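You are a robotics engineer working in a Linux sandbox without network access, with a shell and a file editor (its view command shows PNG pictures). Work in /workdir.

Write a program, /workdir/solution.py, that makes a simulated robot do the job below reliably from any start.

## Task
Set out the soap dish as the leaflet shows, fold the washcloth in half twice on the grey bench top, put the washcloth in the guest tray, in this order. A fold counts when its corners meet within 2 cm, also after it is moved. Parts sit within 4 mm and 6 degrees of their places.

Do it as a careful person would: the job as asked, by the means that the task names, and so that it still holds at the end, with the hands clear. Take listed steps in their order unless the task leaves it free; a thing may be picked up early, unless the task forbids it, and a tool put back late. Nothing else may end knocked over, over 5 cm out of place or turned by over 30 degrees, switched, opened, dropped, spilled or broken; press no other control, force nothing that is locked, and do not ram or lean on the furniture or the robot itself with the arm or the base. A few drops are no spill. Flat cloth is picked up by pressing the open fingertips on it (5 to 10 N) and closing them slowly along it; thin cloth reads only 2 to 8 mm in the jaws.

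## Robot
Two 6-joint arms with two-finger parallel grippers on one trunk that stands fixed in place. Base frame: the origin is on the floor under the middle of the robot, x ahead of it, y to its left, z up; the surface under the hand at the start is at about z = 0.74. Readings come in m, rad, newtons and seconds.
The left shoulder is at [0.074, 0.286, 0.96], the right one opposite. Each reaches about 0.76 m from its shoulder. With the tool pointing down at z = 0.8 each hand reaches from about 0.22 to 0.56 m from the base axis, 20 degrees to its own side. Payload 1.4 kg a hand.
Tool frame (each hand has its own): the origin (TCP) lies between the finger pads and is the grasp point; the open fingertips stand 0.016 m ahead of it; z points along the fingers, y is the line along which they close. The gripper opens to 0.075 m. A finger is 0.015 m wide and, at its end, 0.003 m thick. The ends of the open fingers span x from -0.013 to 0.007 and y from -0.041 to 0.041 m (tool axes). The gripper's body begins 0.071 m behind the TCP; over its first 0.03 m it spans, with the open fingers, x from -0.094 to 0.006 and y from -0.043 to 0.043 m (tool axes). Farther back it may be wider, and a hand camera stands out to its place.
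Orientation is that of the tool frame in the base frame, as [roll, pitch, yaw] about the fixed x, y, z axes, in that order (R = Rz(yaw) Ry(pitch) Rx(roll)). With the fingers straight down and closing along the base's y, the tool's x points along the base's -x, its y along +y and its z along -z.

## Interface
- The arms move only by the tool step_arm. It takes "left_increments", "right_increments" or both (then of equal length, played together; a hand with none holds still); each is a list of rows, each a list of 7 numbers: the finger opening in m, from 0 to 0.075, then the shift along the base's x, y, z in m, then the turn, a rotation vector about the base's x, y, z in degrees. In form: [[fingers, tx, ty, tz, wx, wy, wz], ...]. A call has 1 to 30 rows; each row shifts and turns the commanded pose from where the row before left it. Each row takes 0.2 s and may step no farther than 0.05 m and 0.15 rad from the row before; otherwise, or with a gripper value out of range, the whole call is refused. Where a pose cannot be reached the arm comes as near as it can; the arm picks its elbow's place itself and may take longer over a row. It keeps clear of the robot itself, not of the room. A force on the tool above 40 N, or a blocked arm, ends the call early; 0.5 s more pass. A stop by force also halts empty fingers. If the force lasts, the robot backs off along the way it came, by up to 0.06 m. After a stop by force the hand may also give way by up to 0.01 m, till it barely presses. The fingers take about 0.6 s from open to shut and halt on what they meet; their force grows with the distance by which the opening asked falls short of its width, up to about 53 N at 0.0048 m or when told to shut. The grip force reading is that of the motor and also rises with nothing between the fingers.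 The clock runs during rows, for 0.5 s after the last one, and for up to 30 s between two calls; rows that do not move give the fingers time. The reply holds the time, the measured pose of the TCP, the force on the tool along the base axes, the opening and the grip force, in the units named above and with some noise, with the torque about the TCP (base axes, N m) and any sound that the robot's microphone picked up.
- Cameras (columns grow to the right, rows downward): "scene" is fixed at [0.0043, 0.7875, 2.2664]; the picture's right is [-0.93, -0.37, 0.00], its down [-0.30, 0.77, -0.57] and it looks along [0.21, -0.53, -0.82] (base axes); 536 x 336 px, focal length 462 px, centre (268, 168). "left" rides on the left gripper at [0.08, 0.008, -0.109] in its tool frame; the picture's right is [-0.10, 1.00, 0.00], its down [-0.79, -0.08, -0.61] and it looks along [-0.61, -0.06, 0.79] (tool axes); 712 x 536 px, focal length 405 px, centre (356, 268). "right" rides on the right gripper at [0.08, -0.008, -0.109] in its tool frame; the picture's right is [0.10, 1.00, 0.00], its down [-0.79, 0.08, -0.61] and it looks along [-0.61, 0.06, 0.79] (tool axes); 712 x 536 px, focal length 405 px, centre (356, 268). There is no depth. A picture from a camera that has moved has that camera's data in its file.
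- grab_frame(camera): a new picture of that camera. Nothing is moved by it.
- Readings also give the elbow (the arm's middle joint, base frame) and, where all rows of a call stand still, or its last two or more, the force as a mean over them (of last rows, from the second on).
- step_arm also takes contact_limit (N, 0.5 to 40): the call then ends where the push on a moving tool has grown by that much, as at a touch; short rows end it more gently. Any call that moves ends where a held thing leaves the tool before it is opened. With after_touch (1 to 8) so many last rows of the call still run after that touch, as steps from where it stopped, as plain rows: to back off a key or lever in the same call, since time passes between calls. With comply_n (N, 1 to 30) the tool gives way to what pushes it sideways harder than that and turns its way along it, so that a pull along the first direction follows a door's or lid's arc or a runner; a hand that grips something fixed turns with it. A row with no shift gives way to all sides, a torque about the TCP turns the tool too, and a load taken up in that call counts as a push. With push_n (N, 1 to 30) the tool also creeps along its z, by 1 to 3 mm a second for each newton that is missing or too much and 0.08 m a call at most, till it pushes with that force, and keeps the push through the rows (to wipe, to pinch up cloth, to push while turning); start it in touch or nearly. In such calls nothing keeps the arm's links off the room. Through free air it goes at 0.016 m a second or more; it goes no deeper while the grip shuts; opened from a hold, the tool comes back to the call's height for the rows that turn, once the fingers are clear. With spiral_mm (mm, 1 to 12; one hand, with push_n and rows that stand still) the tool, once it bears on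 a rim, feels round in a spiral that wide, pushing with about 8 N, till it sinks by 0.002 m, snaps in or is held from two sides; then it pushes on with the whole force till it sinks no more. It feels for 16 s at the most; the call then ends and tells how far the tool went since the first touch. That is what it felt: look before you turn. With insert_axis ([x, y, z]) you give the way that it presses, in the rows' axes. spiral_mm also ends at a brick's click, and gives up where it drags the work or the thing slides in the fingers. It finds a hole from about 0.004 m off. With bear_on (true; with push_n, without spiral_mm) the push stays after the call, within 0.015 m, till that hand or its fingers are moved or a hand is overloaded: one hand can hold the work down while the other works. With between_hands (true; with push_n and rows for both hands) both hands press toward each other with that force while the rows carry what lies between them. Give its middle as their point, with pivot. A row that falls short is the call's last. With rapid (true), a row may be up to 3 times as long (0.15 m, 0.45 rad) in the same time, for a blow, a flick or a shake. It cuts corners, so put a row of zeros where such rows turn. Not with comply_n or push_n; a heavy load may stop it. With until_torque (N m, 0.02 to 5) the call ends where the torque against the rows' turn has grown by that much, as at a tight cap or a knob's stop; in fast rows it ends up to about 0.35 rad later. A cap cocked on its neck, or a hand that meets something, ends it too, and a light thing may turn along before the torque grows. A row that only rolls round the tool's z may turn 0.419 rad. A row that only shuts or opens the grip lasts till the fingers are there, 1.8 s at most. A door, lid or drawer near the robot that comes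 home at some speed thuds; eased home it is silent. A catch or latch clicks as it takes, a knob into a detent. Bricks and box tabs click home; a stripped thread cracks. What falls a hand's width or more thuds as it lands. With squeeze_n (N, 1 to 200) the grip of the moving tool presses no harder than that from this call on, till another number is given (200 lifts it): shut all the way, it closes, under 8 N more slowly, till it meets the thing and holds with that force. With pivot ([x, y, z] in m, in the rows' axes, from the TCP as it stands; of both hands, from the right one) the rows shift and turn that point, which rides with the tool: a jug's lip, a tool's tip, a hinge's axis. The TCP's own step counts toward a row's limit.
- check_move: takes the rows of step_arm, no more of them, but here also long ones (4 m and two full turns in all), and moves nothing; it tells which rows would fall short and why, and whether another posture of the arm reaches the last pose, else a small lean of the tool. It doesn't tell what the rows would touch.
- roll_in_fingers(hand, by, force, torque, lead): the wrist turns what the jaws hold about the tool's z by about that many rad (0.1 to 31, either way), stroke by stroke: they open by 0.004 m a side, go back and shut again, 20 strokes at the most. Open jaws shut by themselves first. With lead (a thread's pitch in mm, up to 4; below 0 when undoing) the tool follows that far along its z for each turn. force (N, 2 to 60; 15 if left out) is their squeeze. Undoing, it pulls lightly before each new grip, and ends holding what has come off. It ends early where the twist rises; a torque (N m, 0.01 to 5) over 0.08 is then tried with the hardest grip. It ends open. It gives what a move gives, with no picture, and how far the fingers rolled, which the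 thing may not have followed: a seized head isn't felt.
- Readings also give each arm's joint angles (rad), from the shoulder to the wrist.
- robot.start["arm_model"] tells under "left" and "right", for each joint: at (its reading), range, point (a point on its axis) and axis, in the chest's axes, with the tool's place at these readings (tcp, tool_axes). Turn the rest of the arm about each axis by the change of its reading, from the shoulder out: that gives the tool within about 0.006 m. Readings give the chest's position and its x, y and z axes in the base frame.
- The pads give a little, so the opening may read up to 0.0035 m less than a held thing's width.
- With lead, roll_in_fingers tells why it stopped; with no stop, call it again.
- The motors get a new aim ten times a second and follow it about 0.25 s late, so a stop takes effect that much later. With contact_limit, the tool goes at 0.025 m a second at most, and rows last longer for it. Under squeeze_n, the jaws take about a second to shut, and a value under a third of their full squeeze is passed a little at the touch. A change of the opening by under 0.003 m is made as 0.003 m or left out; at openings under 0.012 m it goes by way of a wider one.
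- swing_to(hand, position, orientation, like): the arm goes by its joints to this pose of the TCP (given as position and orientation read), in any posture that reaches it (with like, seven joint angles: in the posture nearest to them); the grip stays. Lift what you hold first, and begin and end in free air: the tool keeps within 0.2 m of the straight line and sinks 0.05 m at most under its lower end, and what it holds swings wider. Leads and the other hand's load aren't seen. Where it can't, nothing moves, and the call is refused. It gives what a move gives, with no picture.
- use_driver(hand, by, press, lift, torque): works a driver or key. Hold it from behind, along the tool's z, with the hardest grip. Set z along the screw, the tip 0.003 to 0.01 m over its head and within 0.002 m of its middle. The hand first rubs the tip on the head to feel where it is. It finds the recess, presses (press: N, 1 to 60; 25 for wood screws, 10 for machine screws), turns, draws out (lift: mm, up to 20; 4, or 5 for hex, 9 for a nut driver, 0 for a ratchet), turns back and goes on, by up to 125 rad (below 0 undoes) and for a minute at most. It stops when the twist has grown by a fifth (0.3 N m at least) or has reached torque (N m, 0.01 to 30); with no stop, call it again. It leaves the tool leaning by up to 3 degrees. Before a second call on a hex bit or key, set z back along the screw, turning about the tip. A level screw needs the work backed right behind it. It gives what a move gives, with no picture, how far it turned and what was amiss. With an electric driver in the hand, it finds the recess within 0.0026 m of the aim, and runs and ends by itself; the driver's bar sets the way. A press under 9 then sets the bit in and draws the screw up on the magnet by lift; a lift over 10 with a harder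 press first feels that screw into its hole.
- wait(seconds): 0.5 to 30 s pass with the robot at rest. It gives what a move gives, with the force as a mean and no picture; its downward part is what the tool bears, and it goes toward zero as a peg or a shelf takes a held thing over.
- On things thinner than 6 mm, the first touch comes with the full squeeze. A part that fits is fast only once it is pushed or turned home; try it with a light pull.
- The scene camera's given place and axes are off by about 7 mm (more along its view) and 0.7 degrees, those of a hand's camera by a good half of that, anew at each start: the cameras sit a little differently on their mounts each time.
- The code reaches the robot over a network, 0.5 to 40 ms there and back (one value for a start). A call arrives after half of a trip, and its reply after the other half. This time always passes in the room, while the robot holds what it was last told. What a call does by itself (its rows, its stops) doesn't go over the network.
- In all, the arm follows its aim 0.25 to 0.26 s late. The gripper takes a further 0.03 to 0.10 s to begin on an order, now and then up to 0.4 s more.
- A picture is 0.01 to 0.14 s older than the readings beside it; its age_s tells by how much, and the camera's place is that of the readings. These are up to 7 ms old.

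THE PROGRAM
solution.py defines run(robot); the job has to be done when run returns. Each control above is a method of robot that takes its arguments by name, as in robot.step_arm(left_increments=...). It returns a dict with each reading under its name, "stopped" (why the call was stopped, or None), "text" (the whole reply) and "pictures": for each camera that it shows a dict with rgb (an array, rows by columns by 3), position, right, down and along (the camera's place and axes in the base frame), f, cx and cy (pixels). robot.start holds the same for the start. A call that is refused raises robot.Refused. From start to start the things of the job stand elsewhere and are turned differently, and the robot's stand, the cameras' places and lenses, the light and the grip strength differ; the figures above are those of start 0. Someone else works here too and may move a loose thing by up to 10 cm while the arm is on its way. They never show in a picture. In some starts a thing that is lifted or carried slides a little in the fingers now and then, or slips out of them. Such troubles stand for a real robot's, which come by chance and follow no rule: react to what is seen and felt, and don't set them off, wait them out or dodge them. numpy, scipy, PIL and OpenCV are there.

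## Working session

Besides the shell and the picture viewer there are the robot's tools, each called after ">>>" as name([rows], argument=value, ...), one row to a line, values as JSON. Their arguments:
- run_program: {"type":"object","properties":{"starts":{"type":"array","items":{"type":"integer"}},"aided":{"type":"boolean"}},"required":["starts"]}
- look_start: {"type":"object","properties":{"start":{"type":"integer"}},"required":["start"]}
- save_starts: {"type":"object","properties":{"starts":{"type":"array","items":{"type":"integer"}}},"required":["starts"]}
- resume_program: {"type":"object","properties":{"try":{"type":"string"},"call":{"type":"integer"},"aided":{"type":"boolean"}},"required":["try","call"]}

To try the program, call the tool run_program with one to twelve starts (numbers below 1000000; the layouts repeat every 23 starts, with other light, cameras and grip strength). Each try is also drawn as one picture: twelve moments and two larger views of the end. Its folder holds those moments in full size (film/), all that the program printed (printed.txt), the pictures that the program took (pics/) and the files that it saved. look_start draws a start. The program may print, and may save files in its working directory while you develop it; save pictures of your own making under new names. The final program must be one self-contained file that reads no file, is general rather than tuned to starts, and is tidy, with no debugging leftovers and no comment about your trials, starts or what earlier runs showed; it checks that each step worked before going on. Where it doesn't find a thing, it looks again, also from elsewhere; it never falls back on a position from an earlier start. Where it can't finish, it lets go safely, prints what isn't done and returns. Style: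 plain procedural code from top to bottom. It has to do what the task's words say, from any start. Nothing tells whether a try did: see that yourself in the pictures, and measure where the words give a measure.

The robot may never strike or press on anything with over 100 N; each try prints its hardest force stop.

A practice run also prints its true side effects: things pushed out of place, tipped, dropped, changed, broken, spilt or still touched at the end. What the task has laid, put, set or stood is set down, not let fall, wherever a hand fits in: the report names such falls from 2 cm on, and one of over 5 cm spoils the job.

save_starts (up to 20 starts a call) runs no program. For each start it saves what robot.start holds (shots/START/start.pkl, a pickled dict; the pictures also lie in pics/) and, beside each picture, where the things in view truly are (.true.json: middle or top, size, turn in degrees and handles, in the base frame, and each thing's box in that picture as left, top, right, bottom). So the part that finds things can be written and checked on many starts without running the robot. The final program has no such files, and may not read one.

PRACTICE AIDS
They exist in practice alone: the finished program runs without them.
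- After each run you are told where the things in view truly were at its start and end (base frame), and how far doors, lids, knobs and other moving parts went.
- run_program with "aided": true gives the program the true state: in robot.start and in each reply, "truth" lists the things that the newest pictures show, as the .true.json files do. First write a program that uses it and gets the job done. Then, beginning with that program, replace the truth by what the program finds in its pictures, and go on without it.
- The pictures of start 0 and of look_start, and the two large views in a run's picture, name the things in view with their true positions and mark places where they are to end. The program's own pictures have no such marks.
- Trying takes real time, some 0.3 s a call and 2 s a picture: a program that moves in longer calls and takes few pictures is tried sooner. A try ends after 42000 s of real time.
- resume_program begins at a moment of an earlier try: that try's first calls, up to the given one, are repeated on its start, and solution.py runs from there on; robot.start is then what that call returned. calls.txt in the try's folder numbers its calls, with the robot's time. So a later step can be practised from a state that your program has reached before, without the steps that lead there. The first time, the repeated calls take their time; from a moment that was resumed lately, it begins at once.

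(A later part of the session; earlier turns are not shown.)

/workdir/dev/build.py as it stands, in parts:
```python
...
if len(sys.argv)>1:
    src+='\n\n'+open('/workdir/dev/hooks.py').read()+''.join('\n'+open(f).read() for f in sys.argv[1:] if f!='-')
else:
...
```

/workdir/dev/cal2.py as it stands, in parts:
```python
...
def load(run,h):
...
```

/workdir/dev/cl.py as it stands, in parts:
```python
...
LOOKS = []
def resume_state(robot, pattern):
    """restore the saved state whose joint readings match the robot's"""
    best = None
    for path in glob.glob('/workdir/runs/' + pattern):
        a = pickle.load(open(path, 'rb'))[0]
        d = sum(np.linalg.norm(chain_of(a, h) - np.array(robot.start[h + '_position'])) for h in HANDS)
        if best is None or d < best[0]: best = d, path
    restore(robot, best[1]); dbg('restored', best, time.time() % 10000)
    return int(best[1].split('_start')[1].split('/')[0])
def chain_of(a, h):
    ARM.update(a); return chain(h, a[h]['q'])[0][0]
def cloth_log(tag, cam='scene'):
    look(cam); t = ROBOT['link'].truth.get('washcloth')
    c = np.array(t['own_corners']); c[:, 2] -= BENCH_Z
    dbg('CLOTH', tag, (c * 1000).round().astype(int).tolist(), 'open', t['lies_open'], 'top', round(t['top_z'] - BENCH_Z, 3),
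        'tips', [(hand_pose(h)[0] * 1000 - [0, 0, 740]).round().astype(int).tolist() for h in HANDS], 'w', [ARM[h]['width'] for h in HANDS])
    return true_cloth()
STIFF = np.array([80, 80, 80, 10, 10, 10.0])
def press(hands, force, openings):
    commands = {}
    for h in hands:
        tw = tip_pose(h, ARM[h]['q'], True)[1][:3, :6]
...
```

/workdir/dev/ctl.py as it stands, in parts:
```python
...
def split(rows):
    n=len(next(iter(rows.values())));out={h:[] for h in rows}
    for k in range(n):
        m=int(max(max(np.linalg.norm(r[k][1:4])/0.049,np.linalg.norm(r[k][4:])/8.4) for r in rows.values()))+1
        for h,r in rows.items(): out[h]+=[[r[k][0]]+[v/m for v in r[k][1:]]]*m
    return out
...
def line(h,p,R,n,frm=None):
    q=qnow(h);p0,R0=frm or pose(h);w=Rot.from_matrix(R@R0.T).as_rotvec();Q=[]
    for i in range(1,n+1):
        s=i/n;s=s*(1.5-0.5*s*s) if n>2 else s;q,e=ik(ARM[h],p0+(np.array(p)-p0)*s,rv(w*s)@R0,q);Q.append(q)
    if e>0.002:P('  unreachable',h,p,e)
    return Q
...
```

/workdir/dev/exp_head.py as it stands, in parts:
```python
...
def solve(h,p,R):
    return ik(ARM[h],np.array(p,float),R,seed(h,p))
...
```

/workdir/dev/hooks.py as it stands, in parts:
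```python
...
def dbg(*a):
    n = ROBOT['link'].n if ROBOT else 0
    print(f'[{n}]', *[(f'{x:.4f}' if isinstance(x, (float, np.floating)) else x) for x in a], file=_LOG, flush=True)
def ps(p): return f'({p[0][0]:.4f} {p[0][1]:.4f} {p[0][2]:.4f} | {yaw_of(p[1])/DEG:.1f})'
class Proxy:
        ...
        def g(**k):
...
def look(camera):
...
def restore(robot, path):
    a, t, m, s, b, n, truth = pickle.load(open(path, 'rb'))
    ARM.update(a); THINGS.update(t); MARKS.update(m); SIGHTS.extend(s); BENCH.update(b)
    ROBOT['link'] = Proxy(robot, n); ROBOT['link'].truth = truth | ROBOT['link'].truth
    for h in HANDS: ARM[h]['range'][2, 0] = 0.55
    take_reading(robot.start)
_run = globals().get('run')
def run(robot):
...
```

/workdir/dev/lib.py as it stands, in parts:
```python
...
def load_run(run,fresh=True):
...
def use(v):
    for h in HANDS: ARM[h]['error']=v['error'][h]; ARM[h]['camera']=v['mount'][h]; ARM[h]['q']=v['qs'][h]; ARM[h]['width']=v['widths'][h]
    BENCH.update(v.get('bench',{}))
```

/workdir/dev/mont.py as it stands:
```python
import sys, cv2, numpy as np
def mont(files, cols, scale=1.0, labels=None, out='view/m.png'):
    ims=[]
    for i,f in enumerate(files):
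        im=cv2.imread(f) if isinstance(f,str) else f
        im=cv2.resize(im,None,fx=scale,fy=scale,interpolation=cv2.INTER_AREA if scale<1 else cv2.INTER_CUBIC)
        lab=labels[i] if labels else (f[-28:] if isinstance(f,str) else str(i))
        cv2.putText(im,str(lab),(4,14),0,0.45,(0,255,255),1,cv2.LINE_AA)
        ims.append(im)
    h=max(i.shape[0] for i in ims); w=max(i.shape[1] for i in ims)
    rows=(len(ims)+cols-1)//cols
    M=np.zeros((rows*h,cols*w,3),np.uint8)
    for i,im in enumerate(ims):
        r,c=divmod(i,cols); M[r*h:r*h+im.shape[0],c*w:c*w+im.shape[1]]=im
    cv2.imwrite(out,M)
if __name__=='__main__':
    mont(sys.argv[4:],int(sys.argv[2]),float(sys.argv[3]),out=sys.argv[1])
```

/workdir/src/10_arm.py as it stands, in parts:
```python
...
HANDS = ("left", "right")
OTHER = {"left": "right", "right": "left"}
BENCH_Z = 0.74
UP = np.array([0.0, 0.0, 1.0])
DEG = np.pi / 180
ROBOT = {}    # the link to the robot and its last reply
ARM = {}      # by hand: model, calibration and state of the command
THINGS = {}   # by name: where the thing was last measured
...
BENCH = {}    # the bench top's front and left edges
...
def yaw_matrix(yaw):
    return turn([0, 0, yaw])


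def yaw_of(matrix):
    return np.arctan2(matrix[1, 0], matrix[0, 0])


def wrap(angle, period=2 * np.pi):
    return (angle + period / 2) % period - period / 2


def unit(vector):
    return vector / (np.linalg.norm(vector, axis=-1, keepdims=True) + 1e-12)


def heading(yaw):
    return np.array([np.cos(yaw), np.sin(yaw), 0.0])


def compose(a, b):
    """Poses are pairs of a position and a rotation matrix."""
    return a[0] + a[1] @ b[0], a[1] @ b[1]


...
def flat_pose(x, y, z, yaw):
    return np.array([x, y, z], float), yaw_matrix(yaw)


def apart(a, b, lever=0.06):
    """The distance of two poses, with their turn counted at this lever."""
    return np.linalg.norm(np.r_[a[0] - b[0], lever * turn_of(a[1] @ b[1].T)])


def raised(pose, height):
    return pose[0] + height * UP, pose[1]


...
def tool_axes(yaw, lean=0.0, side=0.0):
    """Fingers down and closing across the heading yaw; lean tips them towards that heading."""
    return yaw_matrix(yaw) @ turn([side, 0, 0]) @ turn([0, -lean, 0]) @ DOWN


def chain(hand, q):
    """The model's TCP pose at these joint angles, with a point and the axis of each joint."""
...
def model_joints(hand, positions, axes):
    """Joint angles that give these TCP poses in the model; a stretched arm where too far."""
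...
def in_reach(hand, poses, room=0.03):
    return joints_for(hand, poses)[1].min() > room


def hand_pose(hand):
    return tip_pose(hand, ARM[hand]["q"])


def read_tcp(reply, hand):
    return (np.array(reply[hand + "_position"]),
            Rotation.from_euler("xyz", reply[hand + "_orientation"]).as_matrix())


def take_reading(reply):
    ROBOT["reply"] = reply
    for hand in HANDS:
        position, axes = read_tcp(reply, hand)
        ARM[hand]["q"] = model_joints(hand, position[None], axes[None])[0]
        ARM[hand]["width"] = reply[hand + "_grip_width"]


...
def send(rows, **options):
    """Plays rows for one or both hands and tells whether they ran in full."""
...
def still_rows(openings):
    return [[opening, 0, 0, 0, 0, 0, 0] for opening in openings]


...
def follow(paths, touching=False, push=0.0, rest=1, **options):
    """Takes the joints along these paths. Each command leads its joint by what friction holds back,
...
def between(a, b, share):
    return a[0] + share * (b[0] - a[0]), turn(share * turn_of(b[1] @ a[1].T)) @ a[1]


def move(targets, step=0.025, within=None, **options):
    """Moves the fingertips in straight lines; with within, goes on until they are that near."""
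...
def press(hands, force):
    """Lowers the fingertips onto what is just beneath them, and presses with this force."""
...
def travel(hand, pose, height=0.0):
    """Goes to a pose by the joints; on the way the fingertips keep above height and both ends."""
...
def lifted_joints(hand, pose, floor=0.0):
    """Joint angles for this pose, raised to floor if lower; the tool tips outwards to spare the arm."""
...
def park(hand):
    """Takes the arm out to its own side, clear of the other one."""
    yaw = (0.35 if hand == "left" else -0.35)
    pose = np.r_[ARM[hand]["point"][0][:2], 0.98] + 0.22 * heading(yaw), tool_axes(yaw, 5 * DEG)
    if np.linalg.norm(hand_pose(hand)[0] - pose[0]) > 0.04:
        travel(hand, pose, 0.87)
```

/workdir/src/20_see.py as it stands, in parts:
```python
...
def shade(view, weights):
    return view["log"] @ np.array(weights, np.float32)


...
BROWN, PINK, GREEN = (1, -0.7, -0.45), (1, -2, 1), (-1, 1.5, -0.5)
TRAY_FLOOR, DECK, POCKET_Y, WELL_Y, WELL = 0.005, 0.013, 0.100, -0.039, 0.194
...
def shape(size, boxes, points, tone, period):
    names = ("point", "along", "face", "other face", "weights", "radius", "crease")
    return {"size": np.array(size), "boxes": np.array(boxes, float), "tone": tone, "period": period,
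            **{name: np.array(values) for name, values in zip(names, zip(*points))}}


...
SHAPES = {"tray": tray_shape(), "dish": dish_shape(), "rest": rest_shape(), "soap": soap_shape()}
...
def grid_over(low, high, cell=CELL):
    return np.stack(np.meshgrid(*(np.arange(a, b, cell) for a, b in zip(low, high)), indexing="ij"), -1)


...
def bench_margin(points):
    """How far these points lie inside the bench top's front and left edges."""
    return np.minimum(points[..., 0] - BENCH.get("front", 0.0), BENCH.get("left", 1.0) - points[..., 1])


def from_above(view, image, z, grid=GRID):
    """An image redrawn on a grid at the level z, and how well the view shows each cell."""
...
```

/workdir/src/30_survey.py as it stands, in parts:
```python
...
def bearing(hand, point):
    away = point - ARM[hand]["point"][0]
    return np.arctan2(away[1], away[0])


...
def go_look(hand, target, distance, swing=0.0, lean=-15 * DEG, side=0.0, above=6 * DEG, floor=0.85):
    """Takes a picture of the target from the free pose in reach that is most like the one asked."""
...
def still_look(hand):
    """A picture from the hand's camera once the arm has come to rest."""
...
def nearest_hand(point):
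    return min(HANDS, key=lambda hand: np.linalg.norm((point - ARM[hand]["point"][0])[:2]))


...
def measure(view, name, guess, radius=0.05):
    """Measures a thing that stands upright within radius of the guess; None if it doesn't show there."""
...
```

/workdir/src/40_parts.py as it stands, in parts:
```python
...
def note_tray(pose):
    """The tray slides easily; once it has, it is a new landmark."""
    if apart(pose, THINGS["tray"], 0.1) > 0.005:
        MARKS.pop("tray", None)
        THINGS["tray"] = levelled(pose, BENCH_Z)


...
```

View /workdir/view/m.png

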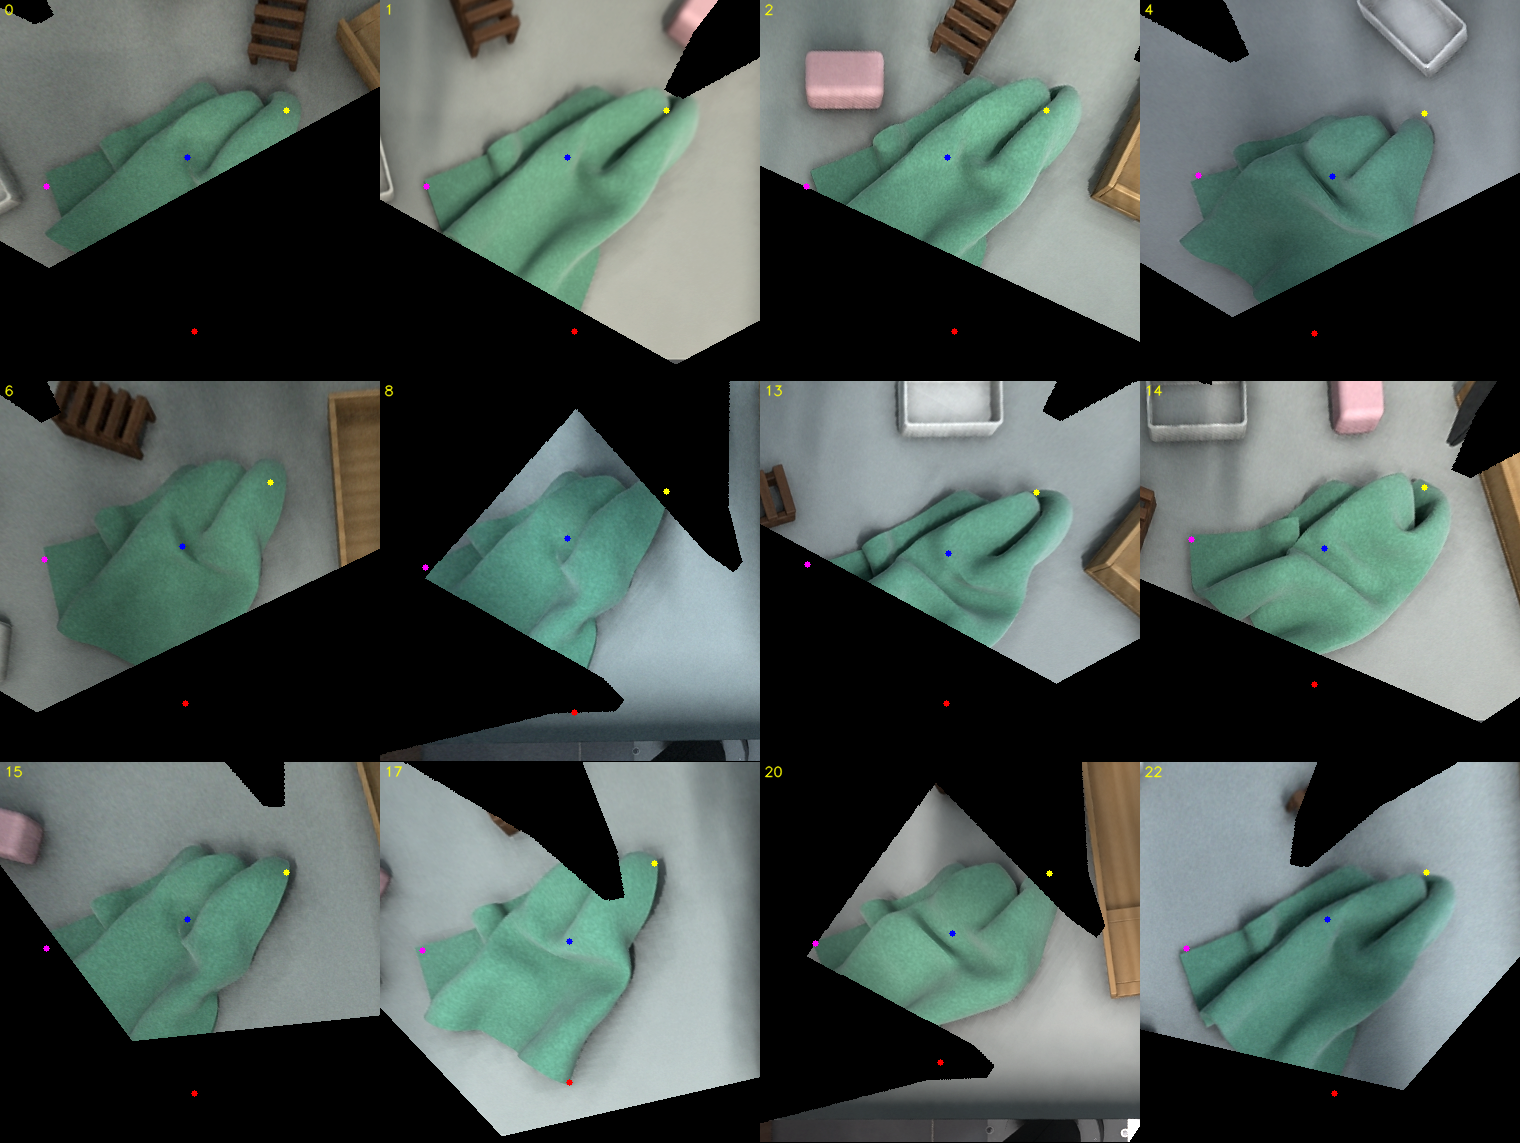

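```bash
cd /workdir && cat > src/50_cloth.py <<'E'


# ------------------------------------------------------------------ seeing the cloth

SIDE = 0.272    # of the cloth when it lies flat
FINE = 0.001    # cell of its outline


def cloth_outline(views, middle, level=BENCH_Z + 0.002, span=0.3):
    """The outline of the green patch near middle that all the views agree on: points 1 mm apart,
    anticlockwise, and for each whether it is the cloth's own edge and not that of a view."""
    grid = grid_over(middle[:2] - span, middle[:2] + span, FINE)
    green, seen = np.ones(grid.shape[:2], bool), np.zeros(grid.shape[:2], bool)
    for view in views:
        view = view | {"blind": ndimage.maximum_filter(view["blind"], 15)}
        tone, shown = from_above(view, cv2.blur(shade(view, GREEN), (3, 3)), level, grid)
        green &= (tone > 0.27) | (shown == 0)
        seen |= shown > 0
    mask = cv2.morphologyEx((green & seen).astype(np.uint8), cv2.MORPH_CLOSE, np.ones((3, 3)))
    mask = cv2.morphologyEx(mask, cv2.MORPH_OPEN, np.ones((3, 3)))
    contour = max(cv2.findContours(mask, cv2.RETR_EXTERNAL, cv2.CHAIN_APPROX_NONE)[0], key=cv2.contourArea, default=None)
    if contour is None or cv2.contourArea(contour) * FINE ** 2 < 0.004:
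        return None
    columns, rows = contour[::-1 if cv2.contourArea(contour, True) > 0 else 1, 0].T
    points = ndimage.gaussian_filter1d(grid[rows, columns], 1.0, axis=0, mode="wrap")
    along = np.cumsum(np.linalg.norm(points - np.roll(points, 1, 0), axis=1))
    even = np.searchsorted(along, np.arange(0, along[-1], FINE))
    sure = ndimage.minimum_filter(seen, 7, mode="constant")[rows, columns]
    return {"points": points[even], "sure": sure[even], "middle": np.r_[(points.min(0) + points.max(0)) / 2, BENCH_Z]}


def sharp_corners(outline):
    """The outline's sharp corners: place, heading into the cloth, and how unlike a square's corner each is."""
    points = outline["points"] @ [1, 1j]
    legs = {count: (np.roll(points, -count) - points, np.roll(points, count) - points) for count in (12, 32)}
    near, far = (np.angle(behind / (ahead + 1e-9)) % (2 * np.pi) for ahead, behind in legs.values())
    sharp = (near + far == ndimage.minimum_filter1d(near + far, 41, mode="wrap")) & (np.maximum(near, far) < 135 * DEG)
    sharp &= ndimage.minimum_filter1d(outline["sure"], 25, mode="wrap") & (bench_margin(outline["points"]) > -0.005)
    return [{"place": np.r_[outline["points"][i], BENCH_Z], "inwards": np.angle(legs[32][0][i]) + far[i] / 2,
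             "cost": (max(near[i] - 95 * DEG, 0) / (15 * DEG)) ** 2 + ((far[i] - 90 * DEG) / (25 * DEG)) ** 2}
            for i in np.flatnonzero(sharp)]


def box_of(outline, yaw=0.0):
    """The four straight sides that follow an outline, as a box whose x axis is near yaw: its pose, size and
    corners (near right, far right, far left, near left), and how far the outline strays from it."""
    points = outline["points"]
    angle = cv2.minAreaRect((points * 1000).astype(np.float32))[2] * DEG
    axes = yaw_matrix(yaw + wrap(angle - yaw, np.pi / 2))[:2, :2]
    local = points @ axes
    low, high = local.min(0), local.max(0)
    lines = {}
    for axis in (0, 1):
        inner = outline["sure"] & (abs(local[:, 1 - axis] - (low + high)[1 - axis] / 2) < 0.42 * (high - low)[1 - axis])
        for end, edge in ((-1, low[axis]), (1, high[axis])):
            side = local[inner & (abs(local[:, axis] - edge) < 0.25 * (high - low)[axis])]
            lines[axis, end] = np.polyfit(side[:, 1 - axis], side[:, axis], 1) if len(side) > 30 else (0.0, edge)
    corners = []
    for sx, sy in ((-1, -1), (1, -1), (1, 1), (-1, 1)):
        (a, b), (c, d) = lines[0, sx], lines[1, sy]
        corners.append(axes @ np.linalg.solve([[1, -a], [-c, 1]], [b, d]))
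    corners = np.c_[corners, np.full(4, BENCH_Z)]
    along, across = np.array([[-1, 1, 1, -1], [-1, -1, 1, 1]]) @ corners / 2
    both = unit(along) + unit(np.cross(across, UP))
    strays = [abs(cv2.pointPolygonTest(corners[:, :2].astype(np.float32), point, True))
              for point in points[outline["sure"]].tolist()]
    return {"pose": (corners.mean(0), yaw_matrix(np.arctan2(both[1], both[0]))), "corners": corners,
            "size": np.linalg.norm([along, across], axis=1), "stray": max(strays, default=1.0),
            "gaps": np.linalg.norm(points - corners[:, None, :2], axis=2).min(1)}


def look_at_cloth(middle, distance=0.42):
    """The cloth's outline in pictures from both hands, with the fingers shut and out of the way."""
    for _ in range(3):
        views = []
        for hand in HANDS:
            ARM[hand]["grip"] = 0.0
            views.append(go_look(hand, np.r_[middle[:2], BENCH_Z], distance, lean=-25 * DEG, above=0.0))
        outline = cloth_outline([view for view in views if view], middle)
        if not outline or np.linalg.norm((outline["middle"] - middle)[:2]) < 0.06:
            break
        middle = outline["middle"]
    return outline


def find_cloth():
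    """Looks for the cloth where the fixed camera shows it, and then all over the bench."""
    for hand in HANDS:
        park(hand)
    middle = work_place(SIDE / 2)
    rough = cloth_outline([look("scene")], middle, span=0.36)
    for place in ([rough["middle"]] if rough else []) + [middle, middle - 0.15 * Y, middle + 0.15 * Y]:
        outline = look_at_cloth(place)
        if outline:
            return outline
    return None


def work_place(half_width):
    """The middle of the free part of the bench that both hands reach, for a cloth of this half width."""
    position, axes = THINGS["tray"]
    tray_edge = position[1] + abs(axes[1, :2]) @ SHAPES["tray"]["size"][:2] / 2
    y = min(max(0.02, tray_edge + half_width + 0.04), BENCH["left"] - half_width - 0.03)
    return np.array([max(BENCH["front"] + 0.17, 0.39), y, BENCH_Z])


# ------------------------------------------------------------------ handling the cloth

def pinch_pose(hand, point, yaw, least=10 * DEG):
    """The fingertips' pose for a pinch at this point, leaning as little as the reach allows; or None."""
    for lean in np.arange(least, 33 * DEG, 2 * DEG):
        pose = point, tool_axes(yaw, lean)
        if in_reach(hand, [pose, raised(pose, 0.06)], 0.06):
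            return pose
    return None


def glide(stops, step=0.02, **options):
    """Takes the fingertips through these poses without a halt, tipping the tools where the reach needs it."""
    last, paths = {hand: hand_pose(hand) for hand in stops[0]}, {hand: [] for hand in stops[0]}
    for stop in stops:
        count = 1 + int(max(apart(last[hand], pose, 0.18) for hand, pose in stop.items()) / step)
        for hand, pose in stop.items():
            paths[hand] += [lifted_joints(hand, between(last[hand], pose, (i + 1) / count)) for i in range(count)]
        last = stop
    return follow(paths, **options)


def shifted(poses, shift):
    return {hand: (pose[0] + shift, pose[1]) for hand, pose in poses.items()}


def holds_cloth(hands):
    return all(ARM[hand]["width"] > 0.001 for hand in hands)


def hover_over(hand, pose, opening, height=0.06):
    """Goes over a place where the cloth is to be pinched, and gives its outline as seen from there."""
    ARM[hand]["grip"] = opening
    travel(hand, raised(pose, height), 0.84)
    return cloth_outline([still_look(hand)], pose[0])


def pinch(poses, thickness=0.003):
    """Presses the open fingertips on the cloth, closes them slowly along it and lifts it a little."""
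    move(shifted(poses, (thickness + 0.009) * UP), 0.012, 0.0015)
    dbg("over", [(hand_pose(hand)[0] - poses[hand][0]) * 1000 for hand in poses])
    move(shifted(poses, (thickness - 0.002) * UP), 0.005, touching=True)
    for _ in range(3):
        press(poses, 7)
        dbg("pressed", [(hand_pose(hand)[0] - poses[hand][0]) * 1000 for hand in poses])
        widths = {hand: min(ARM[hand]["width"], ARM[hand]["grip"]) for hand in poses}
        steps = np.arange(1, 3 + max(max(widths.values()) - 0.012, 0) // 0.004) * 0.004
        if send({hand: still_rows(list(np.where(width - steps > 0.0119, width - steps, 0.0)) + [0.0, 0.0])
                 for hand, width in widths.items()}, squeeze_n=200):
            break
    dbg("closed", [((hand_pose(hand)[0] - poses[hand][0]) * 1000, ARM[hand]["width"]) for hand in poses])
    for hand in poses:
        ARM[hand]["grip"] = 0.0
    glide([shifted(poses, (thickness + 0.022) * UP)], 0.01)
    return holds_cloth(poses)


def release(hands, opening=0.03):
    """Opens the fingers on cloth that lies on something, and takes them up clear of it."""
    for hand in hands:
        ARM[hand]["grip"] = opening
    for _ in range(2):
        if send({hand: still_rows([opening] * 3) for hand in hands}):
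            break
    glide([{hand: raised(hand_pose(hand), 0.07) for hand in hands}], 0.014)


def drape(ends, way, length, run_up):
    """Lays down cloth that hangs from the hands: they sink along way to the poses ends, and it trails behind."""
    foot = {hand: (pose[0] * [1, 1, 0] + BENCH_Z * UP, pose[1]) for hand, pose in ends.items()}
    glide([shifted(foot, 1.14 * length * UP - run_up * way)], rest=3)
    dbg("hanging", cloth_log("hanging"))
    glide([shifted(foot, 0.92 * length * UP - (run_up - 0.1 * length) * way),
           shifted(foot, (0.3 * length + 0.008) * UP - 0.45 * length * way), ends], 0.008 + 0.04 * length)
    dbg("draped", [(hand_pose(hand)[0] - ends[hand][0]) * 1000 for hand in ends], cloth_log("draped"))
    held = holds_cloth(ends)
    release(ends)
    return held


# ------------------------------------------------------------------ spreading the cloth

def corner_grip(hand, corner, way):
    """How to pinch a corner so that it lies untwisted once the hands have drawn the cloth along way:
    the cost, the pose of the pinch and the hand's last heading; None if out of reach."""
    last = np.angle(-way[0] + (-1j if hand == "left" else 1j))
    for cost, twist in enumerate(np.array([0, 20, -20, 40, -40, 60, -60, 90, -90]) * DEG):
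        pose = pinch_pose(hand, corner["place"] + 0.019 * heading(corner["inwards"]), corner["inwards"] + twist)
        if pose and abs(wrap(last + twist)) < 95 * DEG:
            return corner["cost"] + 0.3 * cost, pose, wrap(last + twist)
    return None


def choose_corners(outline, tried):
    """The two corners of the outline that most likely are the ends of one of the cloth's edges."""
    corners, plans = sharp_corners(outline), []
    for left in corners:
        for right in corners:
            edge = left["place"] - right["place"]
            if not 0.14 < np.linalg.norm(edge) < SIDE + 0.02 or unit(edge)[1] < 0.2:
                continue
            way = X * np.sign(np.cross(edge, outline["points"].mean(0) @ np.eye(2, 3) - right["place"])[2])
            grips = corner_grip("left", left, way), corner_grip("right", right, way)
            repeats = sum(np.linalg.norm([left["place"] - a, right["place"] - b]) < 0.03 for a, b in tried)
            if all(grips):
                plans.append((grips[0][0] + grips[1][0] - min(np.linalg.norm(edge), 0.22) / 0.015 + 2 * repeats,
                              {"left": left, "right": right}, way))
    dbg("corners", [(c["place"][:2].round(3).tolist(), round(c["inwards"] / DEG), round(float(c["cost"]), 1)) for c in corners])
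    dbg("pairs", [(round(float(p[0]), 1), p[1]["left"]["place"][:2].round(3).tolist(), p[1]["right"]["place"][:2].round(3).tolist(), p[2][0]) for p in plans])
    return min(plans, key=lambda plan: plan[0])[1:] if plans else None


def take_corner(hand, corner, way):
    """Pinches a corner after a close look at it. Gives the heading in which the hand is to lay it down, or None."""
    for _ in range(2):
        outline = hover_over(hand, corner_grip(hand, corner, way)[1], 0.03)
        near = [c for c in (sharp_corners(outline) if outline else []) if np.linalg.norm(c["place"] - corner["place"]) < 0.025]
        dbg("corner", hand, corner, near)
        grip = near and corner_grip(hand, min(near, key=lambda c: c["cost"]), way)
        if not grip:
            break
        if pinch({hand: grip[1]}):
            return grip[2]
    return None


def spread(corners, way):
    """Lifts the cloth by two corners, stretches their edge and draws it down flat onto the bench."""
    yaws = {}
    park("right")
    for hand in HANDS:
        yaws[hand] = take_corner(hand, corners[hand], way)
        if yaws[hand] is None:
            return release(yaws)
        if hand == "left":
            away = hand_pose(hand)[0] - corners["right"]["place"] - 0.025 * UP
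            room = max(0.205 - np.linalg.norm(away), 0.0)
            glide([{hand: (hand_pose(hand)[0] + room * unit(away) + 0.005 * UP, tool_axes(0.0, 10 * DEG))}])
    middle = work_place(SIDE / 2)

    def stretched(x, z, half, share):
        return {hand: (np.array([x, middle[1] + side * half, z]), tool_axes(share * yaws[hand], 10 * DEG))
                for hand, side in zip(HANDS, (1, -1))}

    glide([{hand: raised(hand_pose(hand), 0.08) for hand in HANDS}, stretched(0.37, 1.04, 0.11, 0.4)])
    glide([stretched(0.37, 1.04, 0.12, 0.8)], 0.012)
    dbg("stretched", hand_pose("left")[0] - hand_pose("right")[0])
    drape(stretched(middle[0] + 0.12 * way[0], BENCH_Z + 0.012, 0.12, 0.8), way, 0.255, 0.27)


# ------------------------------------------------------------------ folding the cloth

def box_near(outline, box):
    """The box as a closer look shows it, if it still lies there."""
    seen = outline and box_of(outline, yaw_of(box["pose"][1]))
    dbg("box near", seen and (((seen["corners"] - box["corners"])[:, :2] * 1000).round().tolist(), seen["size"], seen["stray"]))
    return seen if seen and np.linalg.norm(seen["pose"][0] - box["pose"][0]) < 0.03 else None


def side_grip(hand, box, offset=0.0025):
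    """The pose for a pinch at the middle of the box's left or right side."""
    side = 1 if hand == "left" else -1
    axes = box["pose"][1]
    point = box["corners"][[2, 3] if hand == "left" else [0, 1]].mean(0) + axes @ [offset, -side * 0.018, 0]
    return pinch_pose(hand, point, yaw_of(axes) - side * np.pi / 2, 12 * DEG)


def fold_first(box):
    """Pinches the flat cloth at the middle of both sides, lifts it till the halves hang together, and lays it down."""
    poses = {}
    for hand in HANDS:
        pose = side_grip(hand, box)
        seen = pose and box_near(hover_over(hand, pose, 0.03), box)
        poses[hand] = seen and side_grip(hand, seen)
        if not poses[hand]:
            return False
    dbg("fold 1 at", [ps(p) for p in poses.values()])
    if not pinch(poses):
        release(HANDS)
        return False
    glide([shifted(poses, 0.15 * UP)])
    half = np.linalg.norm(poses["left"][0] - poses["right"][0]) / 2 + 0.001
    middle = work_place(SIDE / 2) + [-0.065, 0.0, 0.009]
    return drape({hand: (middle + side * half * Y, tool_axes(-side * np.pi / 2, 12 * DEG))
                  for hand, side in zip(HANDS, (1, -1))}, -X, 0.125, 0.16)


def fold_second(box, opening=0.04, offset=0.005):
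    """Pinches the strip at its middle, lifts it till the halves hang together, and lays it down."""
    hand = nearest_hand(box["pose"][0])
    park(OTHER[hand])
    pose = pinch_pose(hand, box["pose"][0], yaw_of(box["pose"][1]), 4 * DEG)
    seen = pose and box_near(hover_over(hand, pose, opening, 0.09), box)
    pose = seen and pinch_pose(hand, seen["pose"][0] + offset * seen["pose"][1][:, 1], yaw_of(seen["pose"][1]), 4 * DEG)
    if not pose:
        return False
    dbg("fold 2 at", ps(pose))
    if not pinch({hand: pose}, 0.006):
        release([hand])
        return False
    glide([{hand: raised(pose, 0.15)}])
    end = work_place(SIDE / 4) + [-0.02, -0.06, 0.015]
    return drape({hand: (end, tool_axes(0.0, 4 * DEG))}, -Y, 0.125, 0.16)


# ------------------------------------------------------------------ carrying the cloth

def take_folded(box, opening=0.04, inset=0.012):
    """Pinches the folded cloth at the middle of its right side, where the second fold is."""
    def grip(box):
        axes = box["pose"][1]
        return pinch_pose("right", box["corners"][:2].mean(0) + inset * axes[:, 1], yaw_of(axes), 4 * DEG)

    park("left")
    seen = grip(box) and box_near(hover_over("right", grip(box), opening), box)
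    pose = seen and grip(seen)
    if not pose:
        return False
    dbg("carry at", ps(pose))
    if not pinch({"right": pose}, 0.010):
        release(["right"])
        return False
    inwards = seen["pose"][1][:, 1]
    glide([{"right": (pose[0] + 0.03 * inwards + 0.09 * UP, pose[1])}, {"right": (pose[0] + 0.05 * inwards + 0.17 * UP, pose[1])}])
    return holds_cloth(["right"])


def well_ends(tray):
    """Where the hand ends when it draws the cloth across the tray's compartment, and which way it goes."""
    well = compose(tray, flat_pose(0, WELL_Y, TRAY_FLOOR, 0))
    yaw = bearing("right", well[0]) + wrap(yaw_of(well[1]) + np.pi / 2 - bearing("right", well[0]), np.pi)
    way = heading(yaw - np.pi / 2)
    return {"right": (well[0] + 0.06 * way + 0.015 * UP, tool_axes(yaw, 4 * DEG))}, way


def lay_in_tray():
    ends, way = well_ends(THINGS["tray"])
    glide([shifted(ends, 0.19 * UP - 0.06 * way)], 0.025)
    found = measure(still_look("right"), "tray", THINGS["tray"], 0.12)
    if found:
        note_tray(found["pose"])
        ends, way = well_ends(found["pose"])
    return drape(ends, way, 0.13, 0.135)
E
python3 - <<'E'
import re
p='/workdir/src/10_arm.py'; s=open(p).read()
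s=s.replace('''        position, axes = read_tcp(reply, hand)
        ARM[hand]["q"] = model_joints(hand, position[None], axes[None])[0]
        ARM[hand]["width"] = reply[hand + "_grip_width"]
''','''        arm, (position, axes) = ARM[hand], read_tcp(reply, hand)
        q = model_joints(hand, position[None], axes[None])[0]
        arm.update(lead=arm["lead"] + arm.get("q", q) - q, q=q, width=reply[hand + "_grip_width"])
''')
open(p,'w').write(s)
p='/workdir/dev/hooks.py'; s=open(p).read()
s=s.replace("    for h in HANDS: ARM[h]['range'][2, 0] = 0.55\n","    for h in HANDS: ARM[h]['range'][2, 0] = 0.55; ARM[h].setdefault('bias', np.zeros(6))\n")
s=s.replace("_run = globals()","""def resume_state(robot, pattern):
    import glob
    best = None
    for path in glob.glob('/workdir/runs/' + pattern):
        a = pickle.load(open(path, 'rb'))[0]; ARM.update(a)
        d = sum(np.linalg.norm(chain(h, a[h]['q'])[0][0] - np.array(robot.start[h + '_position'])) for h in HANDS)
        if best is None or d < best[0]: best = d, path
    restore(robot, best[1]); dbg('restored', best)
    return int(best[1].split('_start')[1].split('/')[0])
def start_number(): return int(os.getcwd().split('_start')[-1])
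def cloth_log(tag, cam='scene'):
    t = ROBOT['link'].truth.get('washcloth')
    if not t: return ''
    look(cam); t = ROBOT['link'].truth.get('washcloth')
    c = np.array(t['own_corners']); c[:, 2] -= BENCH_Z
    d = lambda i, j: int(round(np.linalg.norm(c[i] - c[j]) * 1000))
    dbg('CLOTH', tag, (c * 1000).round().astype(int).tolist(), 'd03', d(0, 3), 'd12', d(1, 2), 'd01', d(0, 1), 'd23', d(2, 3), 'd02', d(0, 2), 'd13', d(1, 3), 'open', t['lies_open'], 'top', round(t['top_z'] - BENCH_Z, 3),
        'w', [ARM[h]['width'] for h in HANDS], 't', ROBOT['reply']['time_s'])
    return ''
def bx(b): return b and f"{ps(b['pose'])} size {(b['size']*1000).round()} stray {b['stray']*1000:.0f} gaps {(b['gaps']*1000).round()} corners {(b['corners'][:, :2]*1000).round().astype(int).tolist()}"
_run = globals()""")
open(p,'w').write(s)
E
cat > dev/c5.py <<'E'
from lib import *
ims=[]
for run in ('012_start0','013_start14'):
    V=load_run(run); H=[v for v in V if v['camera']!='scene']
    for vs in (H[:2],H[-2:]):
        use(vs[-1])
        t=V[0]['truth']['washcloth'] if vs[0] is H[0] else V[-1]['truth']['washcloth']
        oc=np.array(t['own_corners']); mid=np.array(t['centre'])
        for h in HANDS: ARM[h]['range'][2,0]=0.55
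        r=cloth_outline(vs,mid); b=box_of(r)
        print(run,b['size'],b['gaps'],b['stray'],oc[:,:2].tolist())
        ch=choose_corners(r,[]); print(ch)
        if ch:
            for h in HANDS: g=corner_grip(h,ch[0][h],ch[1]); print(h,ps(g[1]),g[2]/DEG)
        print('scene',cloth_outline([V[0]],mid,span=0.36)['middle'])
        grid=grid_over(mid[:2]-0.22,mid[:2]+0.22,0.001)
        for v in vs:
            im,sh=from_above(v,v['rgb'],BENCH_Z+0.002,grid); im=(im[...,::-1]*(sh>0)[...,None]).copy()
            for p,su in zip(r['points'],r['sure']):
                i,j=((p-grid[0,0])*1000).round().astype(int)
                if 0<=i<440 and 0<=j<440: im[i,j]=(0,255,255) if su else (255,0,0)
            for c in sharp_corners(r):
                u=lambda p: tuple(((p[:2]-grid[0,0])*1000).round().astype(int)[::-1].tolist())
                cv2.line(im,u(c['place']),u(c['place']+0.03*heading(c['inwards'])),(0,0,255),2)
            ims.append(im[::-1,::-1].copy())
mont(ims,4,0.8,None,'/workdir/view/m.png')
E
cd dev && python3 c5.py
```

```text
012_start0 [0.2097 0.1638] [0.014  0.0162 0.0355 0.0093] 0.030815990414920533 [[0.441, 0.012], [0.488, -0.087], [0.267, 0.005], [0.412, 0.153]]
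corners [([0.277, 0.002], 24, 0.0), ([0.422, 0.151], -114, 0.2)]
pairs [(-13.6, [0.422, 0.151], [0.277, 0.002], np.float64(-1.0))]
({'left': {'place': array([0.4219, 0.1506, 0.74  ]), 'inwards': np.float64(-1.9873313224538784), 'cost': np.float64(0.15717253643860174)}, 'right': {'place': array([0.2774, 0.0023, 0.74  ]), 'inwards': np.float64(0.42325282284304516), 'cost': np.float64(0.005097124033766015)}}, array([-1., -0., -0.]))
left (0.4143 0.1333 0.7400 | 66.1) -45.0
right (0.2947 0.0101 0.7400 | -155.7) 45.0
scene [0.3814 0.058  0.74  ]
012_start0 [0.2767 0.2742] [0.0043 0.0047 0.0031 0.006 ] 0.007561884737068482 [[0.538, 0.201], [0.542, -0.076], [0.267, -0.069], [0.268, 0.198]]
corners [([0.278, -0.075], 43, 0.4), ([0.552, -0.075], 133, 0.6), ([0.549, 0.198], 225, 1.3)]
pairs [(-10.7, [0.549, 0.198], [0.552, -0.075], np.float64(1.0))]
({'left': {'place': array([0.5489, 0.1977, 0.74  ]), 'inwards': np.float64(3.9232251614066667), 'cost': np.float64(1.3347259303609633)}, 'right': {'place': array([ 0.5519, -0.0752,  0.74  ]), 'inwards': np.float64(2.319328348227582), 'cost': np.float64(0.5685893289454999)}}, array([1., 0., 0.]))
left (0.5355 0.1843 0.7400 | 84.8) -94.99999999999999
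right (0.5390 -0.0613 0.7400 | -87.1) 94.99999999999999
scene [0.3814 0.058  0.74  ]
013_start14 [0.1292 0.2073] [0.0175 0.0028 0.0156 0.0026] 0.026892442762985476 [[0.461, -0.001], [0.522, -0.101], [0.325, 0.009], [0.47, 0.132]]
corners [([0.326, 0.011], 31, 0.1), ([0.525, -0.095], 175, 4.8), ([0.465, 0.135], -131, 0.0)]
pairs [(-8.5, [0.326, 0.011], [0.525, -0.095], np.float64(-1.0)), (-12.2, [0.465, 0.135], [0.326, 0.011], np.float64(-1.0)), (-7.7, [0.465, 0.135], [0.525, -0.095], np.float64(1.0))]
({'left': {'place': array([0.4649, 0.1346, 0.74  ]), 'inwards': np.float64(-2.291066979924967), 'cost': np.float64(0.011670767504715955)}, 'right': {'place': array([0.3264, 0.0114, 0.74  ]), 'inwards': np.float64(0.5457765931830212), 'cost': np.float64(0.11733244741697602)}}, array([-1., -0., -0.]))
left (0.4524 0.1204 0.7400 | 48.7) -45.0
right (0.3426 0.0212 0.7400 | -148.7) 45.0
scene [0.41  0.025 0.74 ]
013_start14 [0.2737 0.272 ] [0.0008 0.0165 0.0034 0.0079] 0.01478641428850666 [[0.57, 0.171], [0.559, -0.105], [0.312, -0.082], [0.294, 0.179]]
corners [([0.305, -0.073], 28, 1.0), ([0.559, -0.103], 132, 0.8), ([0.567, 0.173], 223, 0.9), ([0.288, 0.186], -44, 0.1)]
pairs [(-10.9, [0.567, 0.173], [0.559, -0.103], np.float64(1.0)), (-13.5, [0.288, 0.186], [0.305, -0.073], np.float64(-1.0))]
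({'left': {'place': array([0.2884, 0.1859, 0.74  ]), 'inwards': np.float64(-0.7737473555375834), 'cost': np.float64(0.13882395787033472)}, 'right': {'place': array([ 0.3048, -0.073 ,  0.74  ]), 'inwards': np.float64(0.4932919537854573), 'cost': np.float64(1.0408688081633026)}}, array([-1., -0., -0.]))
left (0.3020 0.1727 0.7400 | 135.7) -45.0
right (0.3215 -0.0640 0.7400 | -151.7) 45.0
scene [0.41  0.025 0.74 ]
```

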